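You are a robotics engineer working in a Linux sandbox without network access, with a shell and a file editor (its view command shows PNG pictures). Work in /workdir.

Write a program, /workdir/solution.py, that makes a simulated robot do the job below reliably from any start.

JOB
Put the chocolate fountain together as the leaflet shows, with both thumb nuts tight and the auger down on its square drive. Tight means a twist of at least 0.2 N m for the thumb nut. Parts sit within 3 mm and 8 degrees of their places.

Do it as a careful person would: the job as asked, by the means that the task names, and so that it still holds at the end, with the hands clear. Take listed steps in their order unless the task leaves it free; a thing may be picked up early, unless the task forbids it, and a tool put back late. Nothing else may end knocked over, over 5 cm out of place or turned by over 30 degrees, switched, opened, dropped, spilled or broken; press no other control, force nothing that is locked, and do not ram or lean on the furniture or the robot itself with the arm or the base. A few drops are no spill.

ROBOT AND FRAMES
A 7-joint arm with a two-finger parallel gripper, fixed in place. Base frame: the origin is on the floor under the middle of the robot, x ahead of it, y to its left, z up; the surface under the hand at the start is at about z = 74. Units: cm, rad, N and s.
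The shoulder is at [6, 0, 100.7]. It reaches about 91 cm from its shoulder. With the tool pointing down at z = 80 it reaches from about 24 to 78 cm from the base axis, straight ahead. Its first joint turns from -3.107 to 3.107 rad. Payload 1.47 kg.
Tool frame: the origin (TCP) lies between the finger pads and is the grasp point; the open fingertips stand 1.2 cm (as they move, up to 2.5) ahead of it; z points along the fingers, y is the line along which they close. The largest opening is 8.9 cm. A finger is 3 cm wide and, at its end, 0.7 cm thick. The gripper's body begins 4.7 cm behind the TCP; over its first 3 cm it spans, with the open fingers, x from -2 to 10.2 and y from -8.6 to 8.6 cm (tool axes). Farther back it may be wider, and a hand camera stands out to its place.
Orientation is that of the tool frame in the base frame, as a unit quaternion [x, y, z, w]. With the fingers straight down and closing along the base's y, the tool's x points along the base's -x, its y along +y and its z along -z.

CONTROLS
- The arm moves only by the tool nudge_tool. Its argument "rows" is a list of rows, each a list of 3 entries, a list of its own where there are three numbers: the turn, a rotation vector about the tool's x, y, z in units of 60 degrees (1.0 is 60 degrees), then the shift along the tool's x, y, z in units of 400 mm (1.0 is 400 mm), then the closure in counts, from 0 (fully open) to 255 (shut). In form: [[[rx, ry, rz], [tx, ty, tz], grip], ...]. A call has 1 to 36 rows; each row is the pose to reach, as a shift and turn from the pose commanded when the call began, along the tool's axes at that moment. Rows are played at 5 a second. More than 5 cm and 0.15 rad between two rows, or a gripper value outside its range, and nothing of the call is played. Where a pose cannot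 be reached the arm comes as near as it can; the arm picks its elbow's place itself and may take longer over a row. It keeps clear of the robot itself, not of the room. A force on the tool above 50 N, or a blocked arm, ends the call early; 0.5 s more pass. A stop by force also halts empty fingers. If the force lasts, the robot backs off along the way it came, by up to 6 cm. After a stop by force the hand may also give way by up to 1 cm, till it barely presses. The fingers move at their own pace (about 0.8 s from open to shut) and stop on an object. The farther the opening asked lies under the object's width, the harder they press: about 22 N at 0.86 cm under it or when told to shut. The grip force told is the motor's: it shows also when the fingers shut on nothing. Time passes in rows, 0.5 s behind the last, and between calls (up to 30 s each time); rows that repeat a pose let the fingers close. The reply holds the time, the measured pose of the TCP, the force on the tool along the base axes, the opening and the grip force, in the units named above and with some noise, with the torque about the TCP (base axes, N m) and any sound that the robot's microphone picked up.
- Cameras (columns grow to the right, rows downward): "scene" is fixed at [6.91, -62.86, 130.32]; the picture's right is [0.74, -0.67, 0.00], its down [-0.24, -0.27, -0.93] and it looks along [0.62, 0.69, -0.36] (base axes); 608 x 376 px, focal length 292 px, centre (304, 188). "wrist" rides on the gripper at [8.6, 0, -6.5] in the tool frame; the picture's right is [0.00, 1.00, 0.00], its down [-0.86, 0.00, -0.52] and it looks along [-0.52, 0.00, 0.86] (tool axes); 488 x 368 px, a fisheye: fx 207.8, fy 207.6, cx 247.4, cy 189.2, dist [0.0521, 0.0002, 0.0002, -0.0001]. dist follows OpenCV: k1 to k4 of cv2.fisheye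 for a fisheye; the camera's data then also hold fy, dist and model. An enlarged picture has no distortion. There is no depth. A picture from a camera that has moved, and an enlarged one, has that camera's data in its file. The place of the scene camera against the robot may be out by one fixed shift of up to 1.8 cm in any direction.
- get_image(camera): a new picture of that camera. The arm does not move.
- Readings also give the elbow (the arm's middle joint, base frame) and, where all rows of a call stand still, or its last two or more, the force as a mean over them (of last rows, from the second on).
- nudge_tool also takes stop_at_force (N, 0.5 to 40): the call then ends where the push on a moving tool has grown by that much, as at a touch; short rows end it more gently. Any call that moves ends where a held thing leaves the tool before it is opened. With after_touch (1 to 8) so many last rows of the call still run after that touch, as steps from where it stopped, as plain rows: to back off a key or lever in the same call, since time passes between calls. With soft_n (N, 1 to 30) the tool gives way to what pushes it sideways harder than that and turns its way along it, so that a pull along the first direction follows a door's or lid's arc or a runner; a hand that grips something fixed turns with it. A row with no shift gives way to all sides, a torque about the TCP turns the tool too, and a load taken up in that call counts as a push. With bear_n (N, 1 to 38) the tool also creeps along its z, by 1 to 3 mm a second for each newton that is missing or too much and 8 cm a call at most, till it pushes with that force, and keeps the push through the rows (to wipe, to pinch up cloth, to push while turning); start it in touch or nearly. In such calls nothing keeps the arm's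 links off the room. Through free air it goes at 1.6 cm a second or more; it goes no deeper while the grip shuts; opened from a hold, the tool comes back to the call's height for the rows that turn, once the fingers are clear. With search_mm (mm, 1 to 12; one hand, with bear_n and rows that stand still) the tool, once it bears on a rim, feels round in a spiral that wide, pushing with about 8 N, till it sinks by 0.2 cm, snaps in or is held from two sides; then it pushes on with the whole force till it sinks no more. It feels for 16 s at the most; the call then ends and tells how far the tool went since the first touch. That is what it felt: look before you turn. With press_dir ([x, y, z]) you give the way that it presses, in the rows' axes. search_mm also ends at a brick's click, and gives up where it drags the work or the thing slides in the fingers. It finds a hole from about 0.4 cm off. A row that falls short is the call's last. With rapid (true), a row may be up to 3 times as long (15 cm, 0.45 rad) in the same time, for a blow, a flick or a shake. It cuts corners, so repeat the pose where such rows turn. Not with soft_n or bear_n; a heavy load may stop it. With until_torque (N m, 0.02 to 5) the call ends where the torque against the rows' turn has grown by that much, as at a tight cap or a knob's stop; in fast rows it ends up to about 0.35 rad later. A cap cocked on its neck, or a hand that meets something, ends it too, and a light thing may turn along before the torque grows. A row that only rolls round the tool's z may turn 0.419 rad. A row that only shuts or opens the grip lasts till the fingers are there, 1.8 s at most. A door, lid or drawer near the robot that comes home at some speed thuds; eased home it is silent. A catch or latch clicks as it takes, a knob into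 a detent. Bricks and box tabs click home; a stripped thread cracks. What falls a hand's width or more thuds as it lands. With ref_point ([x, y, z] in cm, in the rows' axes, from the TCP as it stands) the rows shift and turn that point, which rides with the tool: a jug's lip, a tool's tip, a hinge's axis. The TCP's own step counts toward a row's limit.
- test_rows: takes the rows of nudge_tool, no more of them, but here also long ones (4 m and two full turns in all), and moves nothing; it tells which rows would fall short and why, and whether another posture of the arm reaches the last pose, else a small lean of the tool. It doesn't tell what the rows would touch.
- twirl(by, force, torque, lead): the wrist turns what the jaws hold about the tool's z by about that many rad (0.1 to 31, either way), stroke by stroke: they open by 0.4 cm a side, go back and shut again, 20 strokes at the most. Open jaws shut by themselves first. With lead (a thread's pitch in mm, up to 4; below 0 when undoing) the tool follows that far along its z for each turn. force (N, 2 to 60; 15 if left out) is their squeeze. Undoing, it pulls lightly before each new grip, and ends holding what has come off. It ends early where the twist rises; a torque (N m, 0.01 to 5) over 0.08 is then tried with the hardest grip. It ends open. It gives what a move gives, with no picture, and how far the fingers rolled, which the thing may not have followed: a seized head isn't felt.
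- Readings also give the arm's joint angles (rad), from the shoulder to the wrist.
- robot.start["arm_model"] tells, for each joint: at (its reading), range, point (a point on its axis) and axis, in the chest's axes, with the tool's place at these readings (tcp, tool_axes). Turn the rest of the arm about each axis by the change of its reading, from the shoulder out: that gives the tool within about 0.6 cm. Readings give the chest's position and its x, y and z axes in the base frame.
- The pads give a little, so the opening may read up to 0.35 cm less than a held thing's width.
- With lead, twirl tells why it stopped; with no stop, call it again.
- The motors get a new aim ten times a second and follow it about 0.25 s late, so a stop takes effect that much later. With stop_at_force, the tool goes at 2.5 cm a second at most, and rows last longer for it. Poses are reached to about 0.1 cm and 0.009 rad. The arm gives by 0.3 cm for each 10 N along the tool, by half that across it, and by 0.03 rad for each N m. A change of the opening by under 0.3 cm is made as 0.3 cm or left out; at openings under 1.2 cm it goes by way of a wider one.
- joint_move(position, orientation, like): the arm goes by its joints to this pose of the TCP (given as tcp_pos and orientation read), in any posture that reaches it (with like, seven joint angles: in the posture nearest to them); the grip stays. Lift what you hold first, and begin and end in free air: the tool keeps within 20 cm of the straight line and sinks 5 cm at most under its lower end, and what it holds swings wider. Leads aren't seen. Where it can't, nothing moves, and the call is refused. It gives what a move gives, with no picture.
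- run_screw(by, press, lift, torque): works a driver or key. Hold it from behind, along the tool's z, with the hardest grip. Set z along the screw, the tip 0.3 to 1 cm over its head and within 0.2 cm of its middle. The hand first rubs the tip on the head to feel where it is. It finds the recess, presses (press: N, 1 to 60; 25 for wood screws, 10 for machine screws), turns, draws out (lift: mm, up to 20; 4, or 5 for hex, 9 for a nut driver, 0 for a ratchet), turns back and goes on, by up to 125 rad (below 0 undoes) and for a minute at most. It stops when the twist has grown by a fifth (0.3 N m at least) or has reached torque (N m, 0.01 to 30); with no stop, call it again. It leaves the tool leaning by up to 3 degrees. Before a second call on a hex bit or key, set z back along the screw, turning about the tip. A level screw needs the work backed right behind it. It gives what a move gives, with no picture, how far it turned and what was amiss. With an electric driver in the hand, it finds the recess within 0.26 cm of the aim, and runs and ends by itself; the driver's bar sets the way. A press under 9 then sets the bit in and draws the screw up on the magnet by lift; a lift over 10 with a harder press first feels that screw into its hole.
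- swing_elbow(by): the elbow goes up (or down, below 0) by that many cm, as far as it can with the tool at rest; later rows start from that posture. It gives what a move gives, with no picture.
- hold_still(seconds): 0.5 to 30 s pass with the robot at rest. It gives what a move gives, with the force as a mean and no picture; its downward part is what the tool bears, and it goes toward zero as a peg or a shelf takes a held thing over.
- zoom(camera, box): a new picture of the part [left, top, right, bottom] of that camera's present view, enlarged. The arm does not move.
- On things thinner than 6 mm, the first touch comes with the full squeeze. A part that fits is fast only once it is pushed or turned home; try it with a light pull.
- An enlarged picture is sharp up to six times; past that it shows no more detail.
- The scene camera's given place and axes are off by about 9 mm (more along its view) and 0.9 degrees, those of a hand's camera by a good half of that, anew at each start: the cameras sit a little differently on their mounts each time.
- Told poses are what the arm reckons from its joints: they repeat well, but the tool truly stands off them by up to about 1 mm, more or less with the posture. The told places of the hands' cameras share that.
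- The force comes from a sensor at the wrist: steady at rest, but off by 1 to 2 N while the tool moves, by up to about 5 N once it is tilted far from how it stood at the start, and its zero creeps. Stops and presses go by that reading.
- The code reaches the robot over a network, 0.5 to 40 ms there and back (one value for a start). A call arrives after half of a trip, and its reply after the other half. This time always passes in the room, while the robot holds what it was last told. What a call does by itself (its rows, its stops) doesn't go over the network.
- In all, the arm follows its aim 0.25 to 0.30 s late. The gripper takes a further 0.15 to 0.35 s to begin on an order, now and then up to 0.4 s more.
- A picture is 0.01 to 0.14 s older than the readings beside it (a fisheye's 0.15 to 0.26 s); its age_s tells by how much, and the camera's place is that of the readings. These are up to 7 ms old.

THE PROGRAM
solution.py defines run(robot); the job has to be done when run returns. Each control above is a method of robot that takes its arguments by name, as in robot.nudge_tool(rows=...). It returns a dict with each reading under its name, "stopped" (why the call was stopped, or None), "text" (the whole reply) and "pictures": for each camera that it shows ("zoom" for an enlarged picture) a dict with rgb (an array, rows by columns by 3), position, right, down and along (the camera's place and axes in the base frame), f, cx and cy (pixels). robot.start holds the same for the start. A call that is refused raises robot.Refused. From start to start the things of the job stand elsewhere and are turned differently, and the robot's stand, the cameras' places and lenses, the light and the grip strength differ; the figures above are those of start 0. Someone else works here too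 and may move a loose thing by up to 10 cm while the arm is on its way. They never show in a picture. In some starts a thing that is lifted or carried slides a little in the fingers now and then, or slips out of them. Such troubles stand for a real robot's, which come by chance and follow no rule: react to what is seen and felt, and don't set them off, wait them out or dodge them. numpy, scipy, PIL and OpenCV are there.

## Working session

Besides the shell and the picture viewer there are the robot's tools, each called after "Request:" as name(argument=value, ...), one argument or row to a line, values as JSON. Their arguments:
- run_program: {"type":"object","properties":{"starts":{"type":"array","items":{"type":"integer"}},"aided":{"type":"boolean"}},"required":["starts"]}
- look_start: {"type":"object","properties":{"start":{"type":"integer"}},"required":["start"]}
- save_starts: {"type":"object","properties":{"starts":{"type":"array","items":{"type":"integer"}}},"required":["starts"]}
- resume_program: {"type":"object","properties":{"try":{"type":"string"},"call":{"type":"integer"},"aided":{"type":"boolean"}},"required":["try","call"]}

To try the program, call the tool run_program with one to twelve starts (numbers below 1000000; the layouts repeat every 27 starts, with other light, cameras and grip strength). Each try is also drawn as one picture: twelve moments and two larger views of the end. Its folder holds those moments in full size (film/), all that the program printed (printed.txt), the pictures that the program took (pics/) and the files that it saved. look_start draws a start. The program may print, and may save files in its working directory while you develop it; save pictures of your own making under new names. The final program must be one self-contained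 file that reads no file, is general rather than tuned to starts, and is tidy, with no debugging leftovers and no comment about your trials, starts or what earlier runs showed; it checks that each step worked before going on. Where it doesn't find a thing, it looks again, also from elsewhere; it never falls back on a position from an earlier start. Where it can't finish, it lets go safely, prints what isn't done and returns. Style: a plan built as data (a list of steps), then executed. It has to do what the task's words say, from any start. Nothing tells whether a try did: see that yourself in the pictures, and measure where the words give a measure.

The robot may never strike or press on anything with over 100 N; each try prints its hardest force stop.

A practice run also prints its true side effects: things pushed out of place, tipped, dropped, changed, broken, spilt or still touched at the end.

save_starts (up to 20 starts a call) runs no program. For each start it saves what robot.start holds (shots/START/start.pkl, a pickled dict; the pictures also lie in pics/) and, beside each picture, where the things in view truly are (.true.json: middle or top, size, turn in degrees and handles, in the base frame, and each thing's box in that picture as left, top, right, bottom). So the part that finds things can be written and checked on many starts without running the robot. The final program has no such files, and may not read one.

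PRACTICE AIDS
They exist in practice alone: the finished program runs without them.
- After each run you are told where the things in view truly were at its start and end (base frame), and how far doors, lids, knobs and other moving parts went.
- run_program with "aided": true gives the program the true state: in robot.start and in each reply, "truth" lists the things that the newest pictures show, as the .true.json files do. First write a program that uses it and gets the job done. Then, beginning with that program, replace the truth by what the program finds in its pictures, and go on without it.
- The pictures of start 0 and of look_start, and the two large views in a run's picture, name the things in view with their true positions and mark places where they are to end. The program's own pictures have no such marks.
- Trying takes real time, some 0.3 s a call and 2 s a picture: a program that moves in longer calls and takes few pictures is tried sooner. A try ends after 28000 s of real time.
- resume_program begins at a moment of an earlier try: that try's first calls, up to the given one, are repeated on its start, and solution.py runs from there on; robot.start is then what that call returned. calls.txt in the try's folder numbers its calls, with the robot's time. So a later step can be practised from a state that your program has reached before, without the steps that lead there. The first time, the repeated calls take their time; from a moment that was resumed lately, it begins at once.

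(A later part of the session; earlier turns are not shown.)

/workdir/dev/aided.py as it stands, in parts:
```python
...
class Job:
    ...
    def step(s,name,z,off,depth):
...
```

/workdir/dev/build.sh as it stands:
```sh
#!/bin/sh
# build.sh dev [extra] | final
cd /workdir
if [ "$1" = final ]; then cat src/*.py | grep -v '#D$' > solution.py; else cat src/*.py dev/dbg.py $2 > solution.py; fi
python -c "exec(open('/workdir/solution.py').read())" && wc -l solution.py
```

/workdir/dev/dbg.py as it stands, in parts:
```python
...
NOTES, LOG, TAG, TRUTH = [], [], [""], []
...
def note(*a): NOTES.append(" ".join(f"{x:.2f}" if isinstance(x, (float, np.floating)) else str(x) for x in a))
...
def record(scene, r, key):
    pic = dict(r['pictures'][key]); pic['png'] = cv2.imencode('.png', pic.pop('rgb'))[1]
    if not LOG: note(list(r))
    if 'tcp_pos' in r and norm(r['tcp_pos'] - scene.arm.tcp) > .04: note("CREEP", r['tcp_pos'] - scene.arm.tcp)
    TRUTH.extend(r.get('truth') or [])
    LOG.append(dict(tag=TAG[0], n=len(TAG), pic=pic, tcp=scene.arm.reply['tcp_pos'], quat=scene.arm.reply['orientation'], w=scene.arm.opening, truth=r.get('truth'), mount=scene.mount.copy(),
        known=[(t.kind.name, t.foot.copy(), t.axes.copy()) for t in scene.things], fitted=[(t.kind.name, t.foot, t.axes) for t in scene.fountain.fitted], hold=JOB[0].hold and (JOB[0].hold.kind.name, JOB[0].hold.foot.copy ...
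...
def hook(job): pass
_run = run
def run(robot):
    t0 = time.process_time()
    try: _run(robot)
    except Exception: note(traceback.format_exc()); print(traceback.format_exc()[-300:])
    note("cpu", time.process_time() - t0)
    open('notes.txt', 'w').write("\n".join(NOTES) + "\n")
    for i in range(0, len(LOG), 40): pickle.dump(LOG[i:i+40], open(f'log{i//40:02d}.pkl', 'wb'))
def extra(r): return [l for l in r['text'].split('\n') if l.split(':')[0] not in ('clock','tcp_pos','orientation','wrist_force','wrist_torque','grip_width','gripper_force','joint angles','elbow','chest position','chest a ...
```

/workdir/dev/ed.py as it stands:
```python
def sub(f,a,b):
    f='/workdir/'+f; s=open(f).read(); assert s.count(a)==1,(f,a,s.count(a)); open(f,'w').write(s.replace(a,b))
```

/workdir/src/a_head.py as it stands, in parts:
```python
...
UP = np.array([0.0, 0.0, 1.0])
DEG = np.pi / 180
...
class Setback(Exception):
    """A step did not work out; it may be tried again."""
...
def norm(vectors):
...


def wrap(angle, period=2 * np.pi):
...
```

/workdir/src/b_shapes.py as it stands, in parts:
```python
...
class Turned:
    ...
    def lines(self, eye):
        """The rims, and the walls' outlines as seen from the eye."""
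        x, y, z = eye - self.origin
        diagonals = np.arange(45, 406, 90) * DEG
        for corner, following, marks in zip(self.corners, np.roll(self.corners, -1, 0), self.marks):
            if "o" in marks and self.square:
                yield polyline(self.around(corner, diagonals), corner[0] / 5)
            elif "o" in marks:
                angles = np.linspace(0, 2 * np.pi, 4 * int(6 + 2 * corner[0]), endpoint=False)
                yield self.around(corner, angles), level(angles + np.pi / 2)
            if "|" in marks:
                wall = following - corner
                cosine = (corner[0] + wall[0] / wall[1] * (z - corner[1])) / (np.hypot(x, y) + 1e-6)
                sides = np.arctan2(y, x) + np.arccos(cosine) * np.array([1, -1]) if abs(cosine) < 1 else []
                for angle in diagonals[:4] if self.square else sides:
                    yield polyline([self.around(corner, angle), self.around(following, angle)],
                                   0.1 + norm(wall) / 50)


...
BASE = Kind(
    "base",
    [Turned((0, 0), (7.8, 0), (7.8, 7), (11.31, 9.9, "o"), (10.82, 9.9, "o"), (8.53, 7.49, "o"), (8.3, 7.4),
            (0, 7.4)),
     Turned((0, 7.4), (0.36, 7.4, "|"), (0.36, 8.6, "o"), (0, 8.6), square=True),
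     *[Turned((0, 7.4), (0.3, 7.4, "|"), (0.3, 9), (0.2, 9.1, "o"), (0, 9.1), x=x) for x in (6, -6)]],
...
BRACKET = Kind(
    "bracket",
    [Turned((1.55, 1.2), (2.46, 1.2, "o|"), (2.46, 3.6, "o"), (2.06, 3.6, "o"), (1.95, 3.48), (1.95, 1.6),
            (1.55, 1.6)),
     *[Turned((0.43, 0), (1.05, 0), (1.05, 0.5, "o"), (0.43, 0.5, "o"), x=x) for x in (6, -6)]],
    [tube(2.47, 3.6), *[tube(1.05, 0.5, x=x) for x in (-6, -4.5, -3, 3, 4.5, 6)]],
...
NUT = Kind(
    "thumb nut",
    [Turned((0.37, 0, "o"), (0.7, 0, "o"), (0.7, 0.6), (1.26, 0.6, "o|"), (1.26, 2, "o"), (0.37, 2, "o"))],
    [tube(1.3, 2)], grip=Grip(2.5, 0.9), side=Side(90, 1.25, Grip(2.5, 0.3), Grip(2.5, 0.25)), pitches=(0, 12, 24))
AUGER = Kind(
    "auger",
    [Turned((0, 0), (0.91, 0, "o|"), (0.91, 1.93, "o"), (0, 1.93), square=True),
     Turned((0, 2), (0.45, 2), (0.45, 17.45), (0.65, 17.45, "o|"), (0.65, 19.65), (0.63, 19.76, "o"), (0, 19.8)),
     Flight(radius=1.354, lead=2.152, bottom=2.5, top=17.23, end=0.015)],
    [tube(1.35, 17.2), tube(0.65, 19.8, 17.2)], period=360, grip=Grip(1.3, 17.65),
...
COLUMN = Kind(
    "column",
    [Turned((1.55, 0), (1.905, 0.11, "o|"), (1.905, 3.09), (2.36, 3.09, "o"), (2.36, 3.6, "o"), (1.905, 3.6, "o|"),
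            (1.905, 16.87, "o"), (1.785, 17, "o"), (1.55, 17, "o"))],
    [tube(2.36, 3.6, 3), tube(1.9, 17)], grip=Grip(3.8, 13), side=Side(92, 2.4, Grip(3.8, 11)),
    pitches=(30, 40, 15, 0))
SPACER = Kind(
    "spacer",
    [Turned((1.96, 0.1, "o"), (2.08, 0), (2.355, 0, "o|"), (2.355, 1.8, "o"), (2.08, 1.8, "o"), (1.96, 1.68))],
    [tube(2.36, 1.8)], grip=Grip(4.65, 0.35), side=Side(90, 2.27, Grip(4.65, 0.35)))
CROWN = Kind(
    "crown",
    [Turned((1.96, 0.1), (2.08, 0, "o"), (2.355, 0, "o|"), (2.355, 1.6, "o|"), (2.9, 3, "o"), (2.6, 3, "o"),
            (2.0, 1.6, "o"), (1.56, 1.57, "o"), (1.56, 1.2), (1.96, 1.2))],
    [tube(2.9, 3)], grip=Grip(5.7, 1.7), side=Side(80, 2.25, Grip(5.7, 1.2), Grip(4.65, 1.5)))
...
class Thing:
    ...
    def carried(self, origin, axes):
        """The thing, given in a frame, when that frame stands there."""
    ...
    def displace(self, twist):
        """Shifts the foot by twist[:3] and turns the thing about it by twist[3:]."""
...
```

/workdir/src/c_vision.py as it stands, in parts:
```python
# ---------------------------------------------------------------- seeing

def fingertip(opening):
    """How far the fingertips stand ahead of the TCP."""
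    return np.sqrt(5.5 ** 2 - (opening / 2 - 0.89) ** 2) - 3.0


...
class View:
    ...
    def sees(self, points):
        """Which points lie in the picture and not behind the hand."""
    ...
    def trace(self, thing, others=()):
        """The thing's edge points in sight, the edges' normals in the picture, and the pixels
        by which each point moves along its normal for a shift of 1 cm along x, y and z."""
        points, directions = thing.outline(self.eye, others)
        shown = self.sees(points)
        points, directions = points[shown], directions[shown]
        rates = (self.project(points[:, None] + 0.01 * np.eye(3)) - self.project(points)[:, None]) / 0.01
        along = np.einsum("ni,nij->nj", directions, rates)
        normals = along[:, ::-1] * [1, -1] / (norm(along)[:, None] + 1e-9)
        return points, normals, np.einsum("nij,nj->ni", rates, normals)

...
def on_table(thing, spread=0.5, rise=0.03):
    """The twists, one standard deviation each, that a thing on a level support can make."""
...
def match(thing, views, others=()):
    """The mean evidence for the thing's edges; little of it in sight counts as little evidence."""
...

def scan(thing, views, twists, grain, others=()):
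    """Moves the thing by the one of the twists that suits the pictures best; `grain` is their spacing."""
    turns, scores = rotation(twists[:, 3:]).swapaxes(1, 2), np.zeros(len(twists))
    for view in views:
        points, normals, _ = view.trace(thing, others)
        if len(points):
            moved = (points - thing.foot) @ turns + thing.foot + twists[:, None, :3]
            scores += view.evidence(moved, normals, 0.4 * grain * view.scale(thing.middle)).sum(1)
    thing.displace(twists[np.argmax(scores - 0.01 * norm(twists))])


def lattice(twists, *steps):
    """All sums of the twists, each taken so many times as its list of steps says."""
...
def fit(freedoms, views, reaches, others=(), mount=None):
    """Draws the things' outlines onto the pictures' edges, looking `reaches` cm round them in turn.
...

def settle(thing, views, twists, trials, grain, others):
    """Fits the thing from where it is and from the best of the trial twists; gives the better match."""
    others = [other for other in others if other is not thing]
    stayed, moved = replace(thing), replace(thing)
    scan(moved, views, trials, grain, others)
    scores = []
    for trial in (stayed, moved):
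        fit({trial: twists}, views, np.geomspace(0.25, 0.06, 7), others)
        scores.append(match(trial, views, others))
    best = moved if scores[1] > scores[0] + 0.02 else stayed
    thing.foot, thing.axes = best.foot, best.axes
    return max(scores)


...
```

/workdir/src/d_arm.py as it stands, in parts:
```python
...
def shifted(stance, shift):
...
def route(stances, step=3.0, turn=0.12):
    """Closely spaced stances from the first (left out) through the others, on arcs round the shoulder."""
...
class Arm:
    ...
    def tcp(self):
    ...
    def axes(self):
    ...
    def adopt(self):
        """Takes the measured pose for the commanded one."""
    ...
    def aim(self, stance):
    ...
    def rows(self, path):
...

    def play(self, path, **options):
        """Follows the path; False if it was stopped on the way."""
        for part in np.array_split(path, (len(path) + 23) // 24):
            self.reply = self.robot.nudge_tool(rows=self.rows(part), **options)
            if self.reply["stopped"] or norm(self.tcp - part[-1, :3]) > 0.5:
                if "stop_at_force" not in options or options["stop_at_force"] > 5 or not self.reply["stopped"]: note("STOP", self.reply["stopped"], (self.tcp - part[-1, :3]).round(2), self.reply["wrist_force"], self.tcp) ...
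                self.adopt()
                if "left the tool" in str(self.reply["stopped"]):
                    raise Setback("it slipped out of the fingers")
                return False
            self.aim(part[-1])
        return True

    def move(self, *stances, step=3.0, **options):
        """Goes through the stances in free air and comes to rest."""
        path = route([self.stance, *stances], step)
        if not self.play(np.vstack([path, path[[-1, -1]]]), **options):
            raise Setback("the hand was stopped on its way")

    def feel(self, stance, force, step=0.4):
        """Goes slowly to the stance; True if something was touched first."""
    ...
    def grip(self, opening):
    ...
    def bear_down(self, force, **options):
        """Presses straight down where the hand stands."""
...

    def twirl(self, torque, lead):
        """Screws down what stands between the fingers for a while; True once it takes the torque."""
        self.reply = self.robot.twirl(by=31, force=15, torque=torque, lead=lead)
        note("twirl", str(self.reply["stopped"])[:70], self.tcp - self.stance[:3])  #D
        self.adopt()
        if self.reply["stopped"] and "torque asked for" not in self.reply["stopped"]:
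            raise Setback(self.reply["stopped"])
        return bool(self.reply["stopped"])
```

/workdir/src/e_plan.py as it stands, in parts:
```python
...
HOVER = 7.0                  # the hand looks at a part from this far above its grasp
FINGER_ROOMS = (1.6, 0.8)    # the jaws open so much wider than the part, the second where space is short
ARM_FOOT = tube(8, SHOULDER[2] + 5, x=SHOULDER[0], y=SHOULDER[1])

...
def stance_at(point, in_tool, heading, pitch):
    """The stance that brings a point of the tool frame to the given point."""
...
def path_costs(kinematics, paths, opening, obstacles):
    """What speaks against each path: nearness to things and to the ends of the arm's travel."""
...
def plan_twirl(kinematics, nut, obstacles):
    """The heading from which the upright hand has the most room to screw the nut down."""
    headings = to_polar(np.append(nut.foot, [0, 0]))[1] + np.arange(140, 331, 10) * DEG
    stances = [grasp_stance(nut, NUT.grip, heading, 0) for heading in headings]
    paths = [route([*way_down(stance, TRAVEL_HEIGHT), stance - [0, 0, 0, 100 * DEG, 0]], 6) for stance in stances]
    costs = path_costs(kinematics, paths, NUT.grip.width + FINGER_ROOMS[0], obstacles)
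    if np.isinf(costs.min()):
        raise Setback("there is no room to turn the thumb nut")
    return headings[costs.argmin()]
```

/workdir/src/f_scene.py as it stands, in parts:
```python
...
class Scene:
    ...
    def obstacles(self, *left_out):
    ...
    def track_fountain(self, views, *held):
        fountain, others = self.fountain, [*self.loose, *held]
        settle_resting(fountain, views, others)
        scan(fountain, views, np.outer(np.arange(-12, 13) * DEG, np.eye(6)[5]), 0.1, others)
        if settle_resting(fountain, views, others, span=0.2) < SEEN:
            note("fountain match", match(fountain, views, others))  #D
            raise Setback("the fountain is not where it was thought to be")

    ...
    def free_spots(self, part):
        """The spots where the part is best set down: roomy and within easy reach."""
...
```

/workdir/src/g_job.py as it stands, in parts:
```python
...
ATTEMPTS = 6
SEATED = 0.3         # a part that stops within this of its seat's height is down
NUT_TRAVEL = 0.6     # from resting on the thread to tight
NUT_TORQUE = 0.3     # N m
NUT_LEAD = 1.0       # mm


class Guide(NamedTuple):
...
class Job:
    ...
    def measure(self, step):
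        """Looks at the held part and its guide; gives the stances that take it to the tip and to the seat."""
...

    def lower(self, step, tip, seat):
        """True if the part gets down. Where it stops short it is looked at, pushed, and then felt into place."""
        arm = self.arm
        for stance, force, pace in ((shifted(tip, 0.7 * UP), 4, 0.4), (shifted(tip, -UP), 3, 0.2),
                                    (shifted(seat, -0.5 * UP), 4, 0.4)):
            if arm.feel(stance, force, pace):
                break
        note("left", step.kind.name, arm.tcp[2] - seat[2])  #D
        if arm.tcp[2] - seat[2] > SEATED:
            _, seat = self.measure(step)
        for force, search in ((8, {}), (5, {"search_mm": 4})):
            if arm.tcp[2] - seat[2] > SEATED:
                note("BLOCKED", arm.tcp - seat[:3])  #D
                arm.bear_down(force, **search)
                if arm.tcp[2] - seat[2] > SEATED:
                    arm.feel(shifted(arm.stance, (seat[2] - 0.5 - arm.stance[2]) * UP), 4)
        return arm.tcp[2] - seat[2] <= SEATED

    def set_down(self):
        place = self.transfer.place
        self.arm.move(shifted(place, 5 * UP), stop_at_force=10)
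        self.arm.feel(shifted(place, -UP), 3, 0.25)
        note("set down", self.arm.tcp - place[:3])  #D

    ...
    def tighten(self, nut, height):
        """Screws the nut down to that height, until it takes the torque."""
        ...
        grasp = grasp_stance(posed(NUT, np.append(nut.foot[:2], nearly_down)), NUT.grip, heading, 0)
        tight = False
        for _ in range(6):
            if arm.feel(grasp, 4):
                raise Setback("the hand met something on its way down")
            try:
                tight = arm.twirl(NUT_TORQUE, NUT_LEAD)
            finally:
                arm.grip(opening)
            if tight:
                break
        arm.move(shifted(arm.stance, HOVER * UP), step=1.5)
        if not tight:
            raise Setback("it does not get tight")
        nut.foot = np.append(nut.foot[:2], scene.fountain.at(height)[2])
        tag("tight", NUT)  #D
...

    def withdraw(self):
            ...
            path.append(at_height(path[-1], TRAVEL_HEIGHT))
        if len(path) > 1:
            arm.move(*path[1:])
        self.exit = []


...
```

```bash
cd /workdir/dev && python - <<'EOF'
from ed import sub
f='src/c_vision.py'
sub(f,'''        shown = self.sees(points)
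        points, directions = points[shown], directions[shown]
        rates''','''        shown = np.flatnonzero(self.sees(points))
        rays = points[shown] - self.eye
        cells = np.round(rays / norm(rays)[:, None] * norm(thing.middle - self.eye) / 0.25)
        shown = shown[np.unique(cells, axis=0, return_index=True)[1]]    # thins out crowded points
        points, directions = points[shown], directions[shown]
        rates''')
sub(f,'''def scan(thing, views, twists, grain, others=()):
    """Moves the thing by the one of the twists that suits the pictures best; `grain` is their spacing."""''','''def scan(thing, views, twists, grain, others=()):
    """Those of the twists, best first and well apart, that suit the pictures; `grain` is their spacing."""''')
sub(f,'''    thing.displace(twists[np.argmax(scores - 0.01 * norm(twists))])
''','''    twists = twists[np.argsort(0.01 * norm(twists) - scores)]
    while len(twists):
        yield twists[0]
        twists = twists[norm((twists - twists[0]) * np.repeat([1, thing.kind.size], 3)) > 3.5 * grain]
''')
s=open('/workdir/'+f).read(); i=s.index('def settle(thing')
s=s[:i]+'''def settle(thing, views, twists, trials, others, starts=1):
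    """Fits the thing from where it is and from the best of the trial twists; gives the best match."""
    others = [other for other in others if other is not thing]
    rated = []
    for twist in (np.zeros(6), *islice(scan(thing, views, trials, GRAIN, others), starts)):
        trial = replace(thing)
        trial.displace(twist)
        for reaches in ((0.3, 0.25, 0.2, 0.2, 0.15), (0.15, 0.12, 0.1, 0.08, 0.06)):
            fit({trial: twists}, views, reaches, others)
        rated.append((match(trial, views, others) - 0.02 * twist.any(), trial))
    score, best = max(rated, key=lambda rating: rating[0])
    thing.foot, thing.axes = best.foot, best.axes
    return score


def level_shifts(span):
    steps = np.arange(-span, span + 0.01, GRAIN)
    return lattice(np.eye(6)[:2], steps, steps)


def settle_resting(thing, views, others, span=0.8):
    """Finds a thing that rests within `span` of where it is thought to be."""
    return settle(thing, views, on_table(thing, rise=0.06), level_shifts(span), others)


def settle_guide(thing, views, others):
    """Finds a member of the fountain, which may lean a little in its seat."""
    lean = 0 if thing.kind is BASE else 0.007
    return settle(thing, views, np.diag([0.07, 0.07, 0.07, lean, lean, 0.02]), level_shifts(0.5), others)


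def settle_held(thing, views, others):
    """Finds a held part, which may have slid down and swung between the pads."""
    kind, across = thing.kind, views[0].tool[:, 1]
    pivot = views[0].tcp + views[0].tool[:, 2] * 1.5
    ahead, down, aside = (np.append(way, [0, 0, 0]) for way in (np.cross(across, UP), -UP, across))
    swing, sway = (np.append(np.cross(axis, thing.foot - pivot), axis) for axis in (across, np.cross(across, UP)))
    turn = np.append([0, 0, 0], thing.axes[:, 2]) * (kind.period > 0)
    lever = max(kind.radius, norm(thing.foot - pivot))
    trials = lattice([down, ahead, swing, turn],
                     np.arange(-0.6, min(3.5, kind.height - kind.grip.depth), GRAIN), np.arange(-3, 4) * 1.3 * GRAIN,
                     np.arange(-7, 8) * 1.3 * GRAIN / lever, np.arange(-6, 7, 1.5) * DEG if kind is BRACKET else [0])
    twists = np.array([0.3 * down, 0.15 * ahead, 0.15 * aside, 0.02 * swing, 0.005 * sway, 0.03 * turn])
    return settle(thing, views, twists, trials, others, starts=5)


'''
s=s.replace('''# ---------------------------------------------------------------- seeing

''','''# ---------------------------------------------------------------- seeing

GRAIN = 0.1          # the spacing of trial places


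''')
open('/workdir/'+f,'w').write(s)
sub('src/f_scene.py','''        scan(fountain, views, np.outer(np.arange(-12, 13) * DEG, np.eye(6)[5]), 0.1, others)
''','''        fountain.displace(next(scan(fountain, views, np.outer(np.arange(-12, 13) * DEG, np.eye(6)[5]), GRAIN, others)))
''')
sub('src/b_shapes.py',"4 * int(6 + 2 * corner[0])","4 * int(4 + 3 * corner[0])")
EOF
time python u2.py
```

```text
bracket     n21 mean [ 0.07 -0.    0.1 ] sd [0.08 0.07 0.05 0.21] m 0.59 0.69 t 2.8 []
thumb nut   n42 mean [ 0.07 -0.01  0.06] sd [0.1  0.05 0.06 0.65] m 0.51 0.60 t 0.7 [('start10/4', [0.0, 0.1, 0.1, 3.5, 0.6])]
auger       n20 mean [-0.06 -0.02  0.08] sd [0.11 0.09 0.08 0.47] m 0.49 0.63 t 2.1 []
column      n17 mean [ 0.01 -0.01  0.13] sd [0.08 0.09 0.08 0.43] m 0.58 0.65 t 1.2 []
large tier  n15 mean [ 0.01 -0.05  0.13] sd [0.06 0.03 0.1  0.27] m 0.62 0.66 t 0.5 []
spacer      n27 mean [ 0.03 -0.01  0.09] sd [0.06 0.05 0.09 0.66] m 0.69 0.76 t 0.4 [('start2/6', [0.1, -0.0, 0.2, 3.4, 0.8]), ('start9/6', [0.0, -0.1, 0.2, 3.1, 0.7]), ('start9/8', [0.1, -0.1, 0.2, 3.2, 0.7]), ('start12/13', [0.0, 0.0, 0.2, 3.7, 0.7])]
medium tier n16 mean [ 0.01 -0.02  0.17] sd [0.07 0.04 0.12 0.46] m 0.54 0.60 t 0.4 []
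small tier  n13 mean [-0.01 -0.03  0.11] sd [0.04 0.05 0.05 0.35] m 0.50 0.56 t 0.4 []
crown       n12 mean [-0.03 -0.01  0.08] sd [0.07 0.04 0.07 0.68] m 0.49 0.57 t 0.5 []
real	1m41.704s
user	3m1.078s
sys	0m8.922s
```

```bash
cd /workdir/dev && python - <<'EOF'
from ed import sub
f='src/d_arm.py'
s=open('/workdir/'+f).read(); i=s.index('    def play(self'); j=s.index('    def move(self')
s=s[:i]+'''    def play(self, path, **options):
        """Follows the path; False if it was stopped on the way."""
        for part in np.array_split(path, (len(path) + 23) // 24):
            start = self.stance
            self.reply = self.robot.nudge_tool(rows=self.rows(part), **options)
            reason = self.reply["stopped"] or ""
            if reason or norm(self.tcp - part[-1, :3]) > 0.5:
                if "stop_at_force" not in options or options["stop_at_force"] > 5 or not reason: note("STOP", reason, (self.tcp - part[-1, :3]).round(2), self.reply["wrist_force"], self.tcp)  #D
                self.adopt()
                if "left the tool" in reason:
                    raise Setback("it slipped out of the fingers")
                if "on the row's line" in reason:
                    line = route([start, *part], 0.02, 0.002)
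                    self.aim(line[np.argmin(norm(line[:, :3] - self.tcp) + norm(wrap(line - self.stance)[:, 3:]) * 5)])
                return False
            self.aim(part[-1])
        return True

'''+s[j:]
i=s.index('    def twirl(self')
s=s[:i]+'''    def raise_elbow(self):
        self.reply = self.robot.swing_elbow(by=20)
        self.adopt()

    def twirl(self, angle, torque, lead):
        """Gives what stands between the fingers one stroke of screwing; True if it takes the torque."""
        self.reply = self.robot.twirl(by=angle, force=15, torque=torque, lead=lead)
        reason = self.reply["stopped"]
        if reason: note("twirl", reason[:70], self.tcp - self.stance[:3])  #D
        self.adopt()
        if reason and "torque asked for" not in reason:
            raise Setback(reason)
        return bool(reason)


'''
open('/workdir/'+f,'w').write(s)
f='src/e_plan.py'
sub(f,"stance - [0, 0, 0, 100 * DEG, 0]], 6) for stance in stances]","stance - [0, 0, 0, STROKE + 0.2, 0]], 6) for stance in stances]")
sub(f,"ARM_FOOT = tube","STROKE = 1.5                 # the hand turns so far at a time when it screws\nARM_FOOT = tube")
sub(f,"np.arange(140, 331, 10)","np.arange(140, 311, 10)")
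f='src/g_job.py'
sub(f,"SEATED = 0.3         # a part that stops within this of its seat's height is down\n","")
s=open('/workdir/'+f).read(); i=s.index('    def lower(self'); j=s.index('    def set_down(self')
s=s[:i]+'''    def lower(self, step, tip, seat):
        """True if the part gets down. Where it stops short it is looked at, pushed, and then felt into place."""
        arm = self.arm

        def short():
            return arm.tcp[2] - seat[2] > min(0.6, 0.4 * (step.guide.tip - step.height))

        for stance, force, pace in ((shifted(tip, 0.7 * UP), 4, 0.4), (shifted(tip, -UP), 3, 0.2),
                                    (shifted(seat, -0.6 * UP), 4, 0.4)):
            if arm.feel(stance, force, pace):
                break
        note("left", step.kind.name, arm.tcp[2] - seat[2])  #D
        if short():
            _, seat = self.measure(step)
        for force, search in ((8, {}), (5, {"search_mm": 4})):
            if short(): note("BLOCKED", arm.tcp - seat[:3])  #D
            if short() and norm((arm.tcp - seat[:3])[:2]) < 0.6:
                arm.bear_down(force, **search)
                if short():
                    arm.feel(shifted(arm.stance, (seat[2] - 0.6 - arm.stance[2]) * UP), 4)
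        return not short()

'''+s[j:]
open('/workdir/'+f,'w').write(s)
sub(f,'''        tight = False
        for _ in range(6):
            if arm.feel(grasp, 4):
                raise Setback("the hand met something on its way down")
            try:
                tight = arm.twirl(NUT_TORQUE, NUT_LEAD)
            finally:
                arm.grip(opening)
            if tight:
                break
        arm.move(shifted(arm.stance, HOVER * UP), step=1.5)
        if not tight:
            raise Setback("it does not get tight")
''','''        if arm.feel(grasp, 4):
            raise Setback("the hand met something on its way down")
        for _ in range(NUT_STROKES):
            if arm.twirl(STROKE, NUT_TORQUE, NUT_LEAD):
                break
            arm.move(grasp)
        else:
            raise Setback("it does not get tight")
        note("strokes", _ + 1)  #D
        arm.grip(opening)
        arm.move(shifted(arm.stance, HOVER * UP), step=1.5)
''')
sub(f,"NUT_LEAD = 1.0       # mm\n","NUT_LEAD = 1.0       # mm\nNUT_STROKES = 50     # at the most\n")
sub(f,'''        if len(path) > 1:
            arm.move(*path[1:])
        self.exit = []''','''        if len(path) > 1 and not arm.play(route(path)):
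            arm.raise_elbow()
            raise Setback("the hand was stopped on its way up")
        self.exit = []''')
sub('dev/dbg.py','''    try: _run(robot)
''','''    try: _run(Proxy(robot))
''')
sub('dev/dbg.py','''    note("cpu"''','''    open('moves.txt', 'w').write("\\n".join(MOVES) + "\\n")
    note("cpu"''')
sub('dev/dbg.py','''_run = run
''','''MOVES = []
class Proxy:
    def __init__(s, r): s.r = r; s.start = r.start; s.Refused = r.Refused; s.n = 0
    def __getattr__(s, name):
        def call(**k):
            s.n += 1
            try: r = getattr(s.r, name)(**k)
            except s.Refused as e: note("REFUSED", s.n, name, e); raise
            if 'tcp_pos' in r:
                MOVES.append(f"{s.n} {name} {r['clock']} {TAG[0]} {r['tcp_pos']} q{r['joint angles']} F{r['wrist_force']} w{r['grip_width']} {extra(r)}")
                if 'out of reach' in r['text'] or abs(r['joint angles'][2] * np.sin(r['joint angles'][1])) > .6: note("POSTURE", MOVES[-1])
            return r
        return call
_run = run
''')
sub('dev/dbg.py','    if not LOG: note(list(r))\n','')
EOF
cat > drops.py <<'EOF'
# practice only: lets parts fall on purpose, to exercise the recovery
DROPPED = set()
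def hook(job):
    arm, kind = job.arm, job.hold.kind
    rs = np.random.RandomState(int(arm.robot.start['tcp_pos'][0] * 1000) + len(job.scene.fountain.fitted))
    n = len(job.scene.fountain.fitted)
    if n in DROPPED or not np.allclose(arm.stance, job.transfer.way[0]) or len(DROPPED) >= 4: return
    if rs.rand() > {BRACKET: .3, NUT: .3, AUGER: .2, COLUMN: .25, SPACER: .5, CROWN: .8}.get(kind, 0): return
    DROPPED.add(n)
    part = job.hold.carried(arm.tcp, arm.axes); turn = rs.uniform(55, 100) * DEG; options = []
    for spot in job.scene.free_spots(part):
        for h in np.arange(0, 360, 15) * DEG:
            s = stance_at(spot + (kind.size + rs.uniform(2, 6) * (kind.size < 5)) * UP, job.hold.middle, h, max(-62 * DEG, arm.stance[4] - turn))
            options.append([shifted(s, (arm.stance[2] - s[2]) * UP), s])
    c = path_costs(arm.kinematics, [route(o[::-1] + o[1:], 8) for o in options], 8, job.scene.obstacles())
    if np.isinf(c.min()): return
    arm.move(*options[c.argmin()]); arm.grip(8); note("DROP", kind.name, arm.stance)
    job.exit = [options[c.argmin()][0]]; job.transfer = None
    raise Setback("practice drop")
EOF
./build.sh dev dev/drops.py
```

```text
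1609 solution.py
```

Request:
run_program(
  starts=[0,1,2,4,5,7,13,15,16,17,18,19],
  aided=true,
)

```text
start 0: the simulator could not run this start; take another

start 1: the simulator could not run this start; take another

start 2: the simulator could not run this start; take another

start 4: the simulator could not run this start; take another

start 5: the program did not end by itself; ended at 62 s after 40 calls; force stops 0; side effects: none; picture: runs/016_start5/film.png
truly, at the start (base frame, cm): fountain base middle [52.6, 5.7, 78.9], turned 88.0 degrees; column bracket middle [62.4, -31.3, 75.8], turned 1.0 degrees; white auger middle [64.0, -15.4, 84.5], turned -89.0 degrees; steel column middle [73.9, -16.5, 82.5], turned -53.0 degrees; large tier middle [69.6, 32.3, 75.4], turned -119.0 degrees; black spacer middle [50.2, -13.1, 74.9], turned -72.0 degrees; medium tier middle [44.2, 25.6, 75.4], turned -94.0 degrees; black spacer middle [38.8, -11.8, 74.9], turned 69.0 degrees; small tier middle [42.0, -22.7, 75.4], turned 78.0 degrees; steel crown middle [45.6, 37.7, 75.5], turned -122.0 degrees; thumb nut middle [37.6, 44.4, 75.0], turned -48.0 degrees; thumb nut middle [36.2, 7.9, 75.0], turned -46.0 degrees
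truly, at the end (base frame, cm): fountain base middle [52.6, 5.7, 78.9], turned 88.0 degrees; column bracket middle [62.4, -31.3, 75.8], turned 1.0 degrees; white auger middle [64.0, -15.4, 84.5], turned -89.0 degrees; large tier middle [69.6, 32.3, 75.4], turned -119.0 degrees; black spacer middle [50.2, -13.1, 74.9], turned -72.0 degrees; medium tier middle [44.2, 25.6, 75.4], turned -94.0 degrees; black spacer middle [38.8, -11.8, 74.9], turned 69.0 degrees; small tier middle [42.0, -22.7, 75.4], turned 78.0 degrees; steel crown middle [45.6, 37.7, 75.5], turned -122.0 degrees; thumb nut middle [37.6, 44.4, 75.0], turned -48.0 degrees; thumb nut middle [36.2, 7.9, 75.0], turned -46.0 degrees; silver trophy middle [49.2, -32.9, 78.4], turned -92.0 degrees; green t-shirt middle [49.9, -59.1, 76.6], its own corners (two of the hem, then the upper outer ends) [[51.6, -59.9, 74.1], [48.4, -54.0, 74.1], [46.4, -50.3, 74.5], [56.2, -66.6, 74.1]], the middle of its top edge [50.3, -47.6, 74.1], 24% lying open

start 7: the simulator could not run this start; take another

start 13: the simulator could not run this start; take another

start 15: the simulator could not run this start; take another

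start 16: the simulator could not run this start; take another

start 17: the simulator could not run this start; take another

start 18: the simulator could not run this start; take another

start 19: the simulator could not run this start; take another
```

```bash
cd /workdir; ls; ls runs | tail -30; ls runs/016_start5; cat runs/016_start5/printed.txt | tail -30; tail -5 runs/016_start5/calls.txt; wc -l src/*; cat dev/build.sh
```

```text
dev
pics
runs
shots
solution.py
src
start0
011_start11
011_start12
011_start13
011_start14
011_start3
011_start4
011_start5
011_start6
011_start7
011_start8
011_start9
012_start10
012_start12
012_start2
012_start3
013_start2
014_start2
015_start2
016_start0
016_start1
016_start13
016_start15
016_start16
016_start17
016_start18
016_start19
016_start2
016_start4
016_start5
016_start7
calls.txt
film
film.png
pics
printed.txt
solution.py
36 56.4 s get_image
37 56.4 s zoom
38 61.6 s nudge_tool
39 61.6 s get_image
40 61.6 s zoom
   48 src/a_head.py
  287 src/b_shapes.py
  316 src/c_vision.py
  204 src/d_arm.py
  182 src/e_plan.py
  195 src/f_scene.py
  308 src/g_job.py
 1540 total
#!/bin/sh
# build.sh dev [extra] | final
cd /workdir
if [ "$1" = final ]; then cat src/*.py | grep -v '#D$' > solution.py; else cat src/*.py dev/dbg.py $2 > solution.py; fi
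python -c "exec(open('/workdir/solution.py').read())" && wc -l solution.py
```

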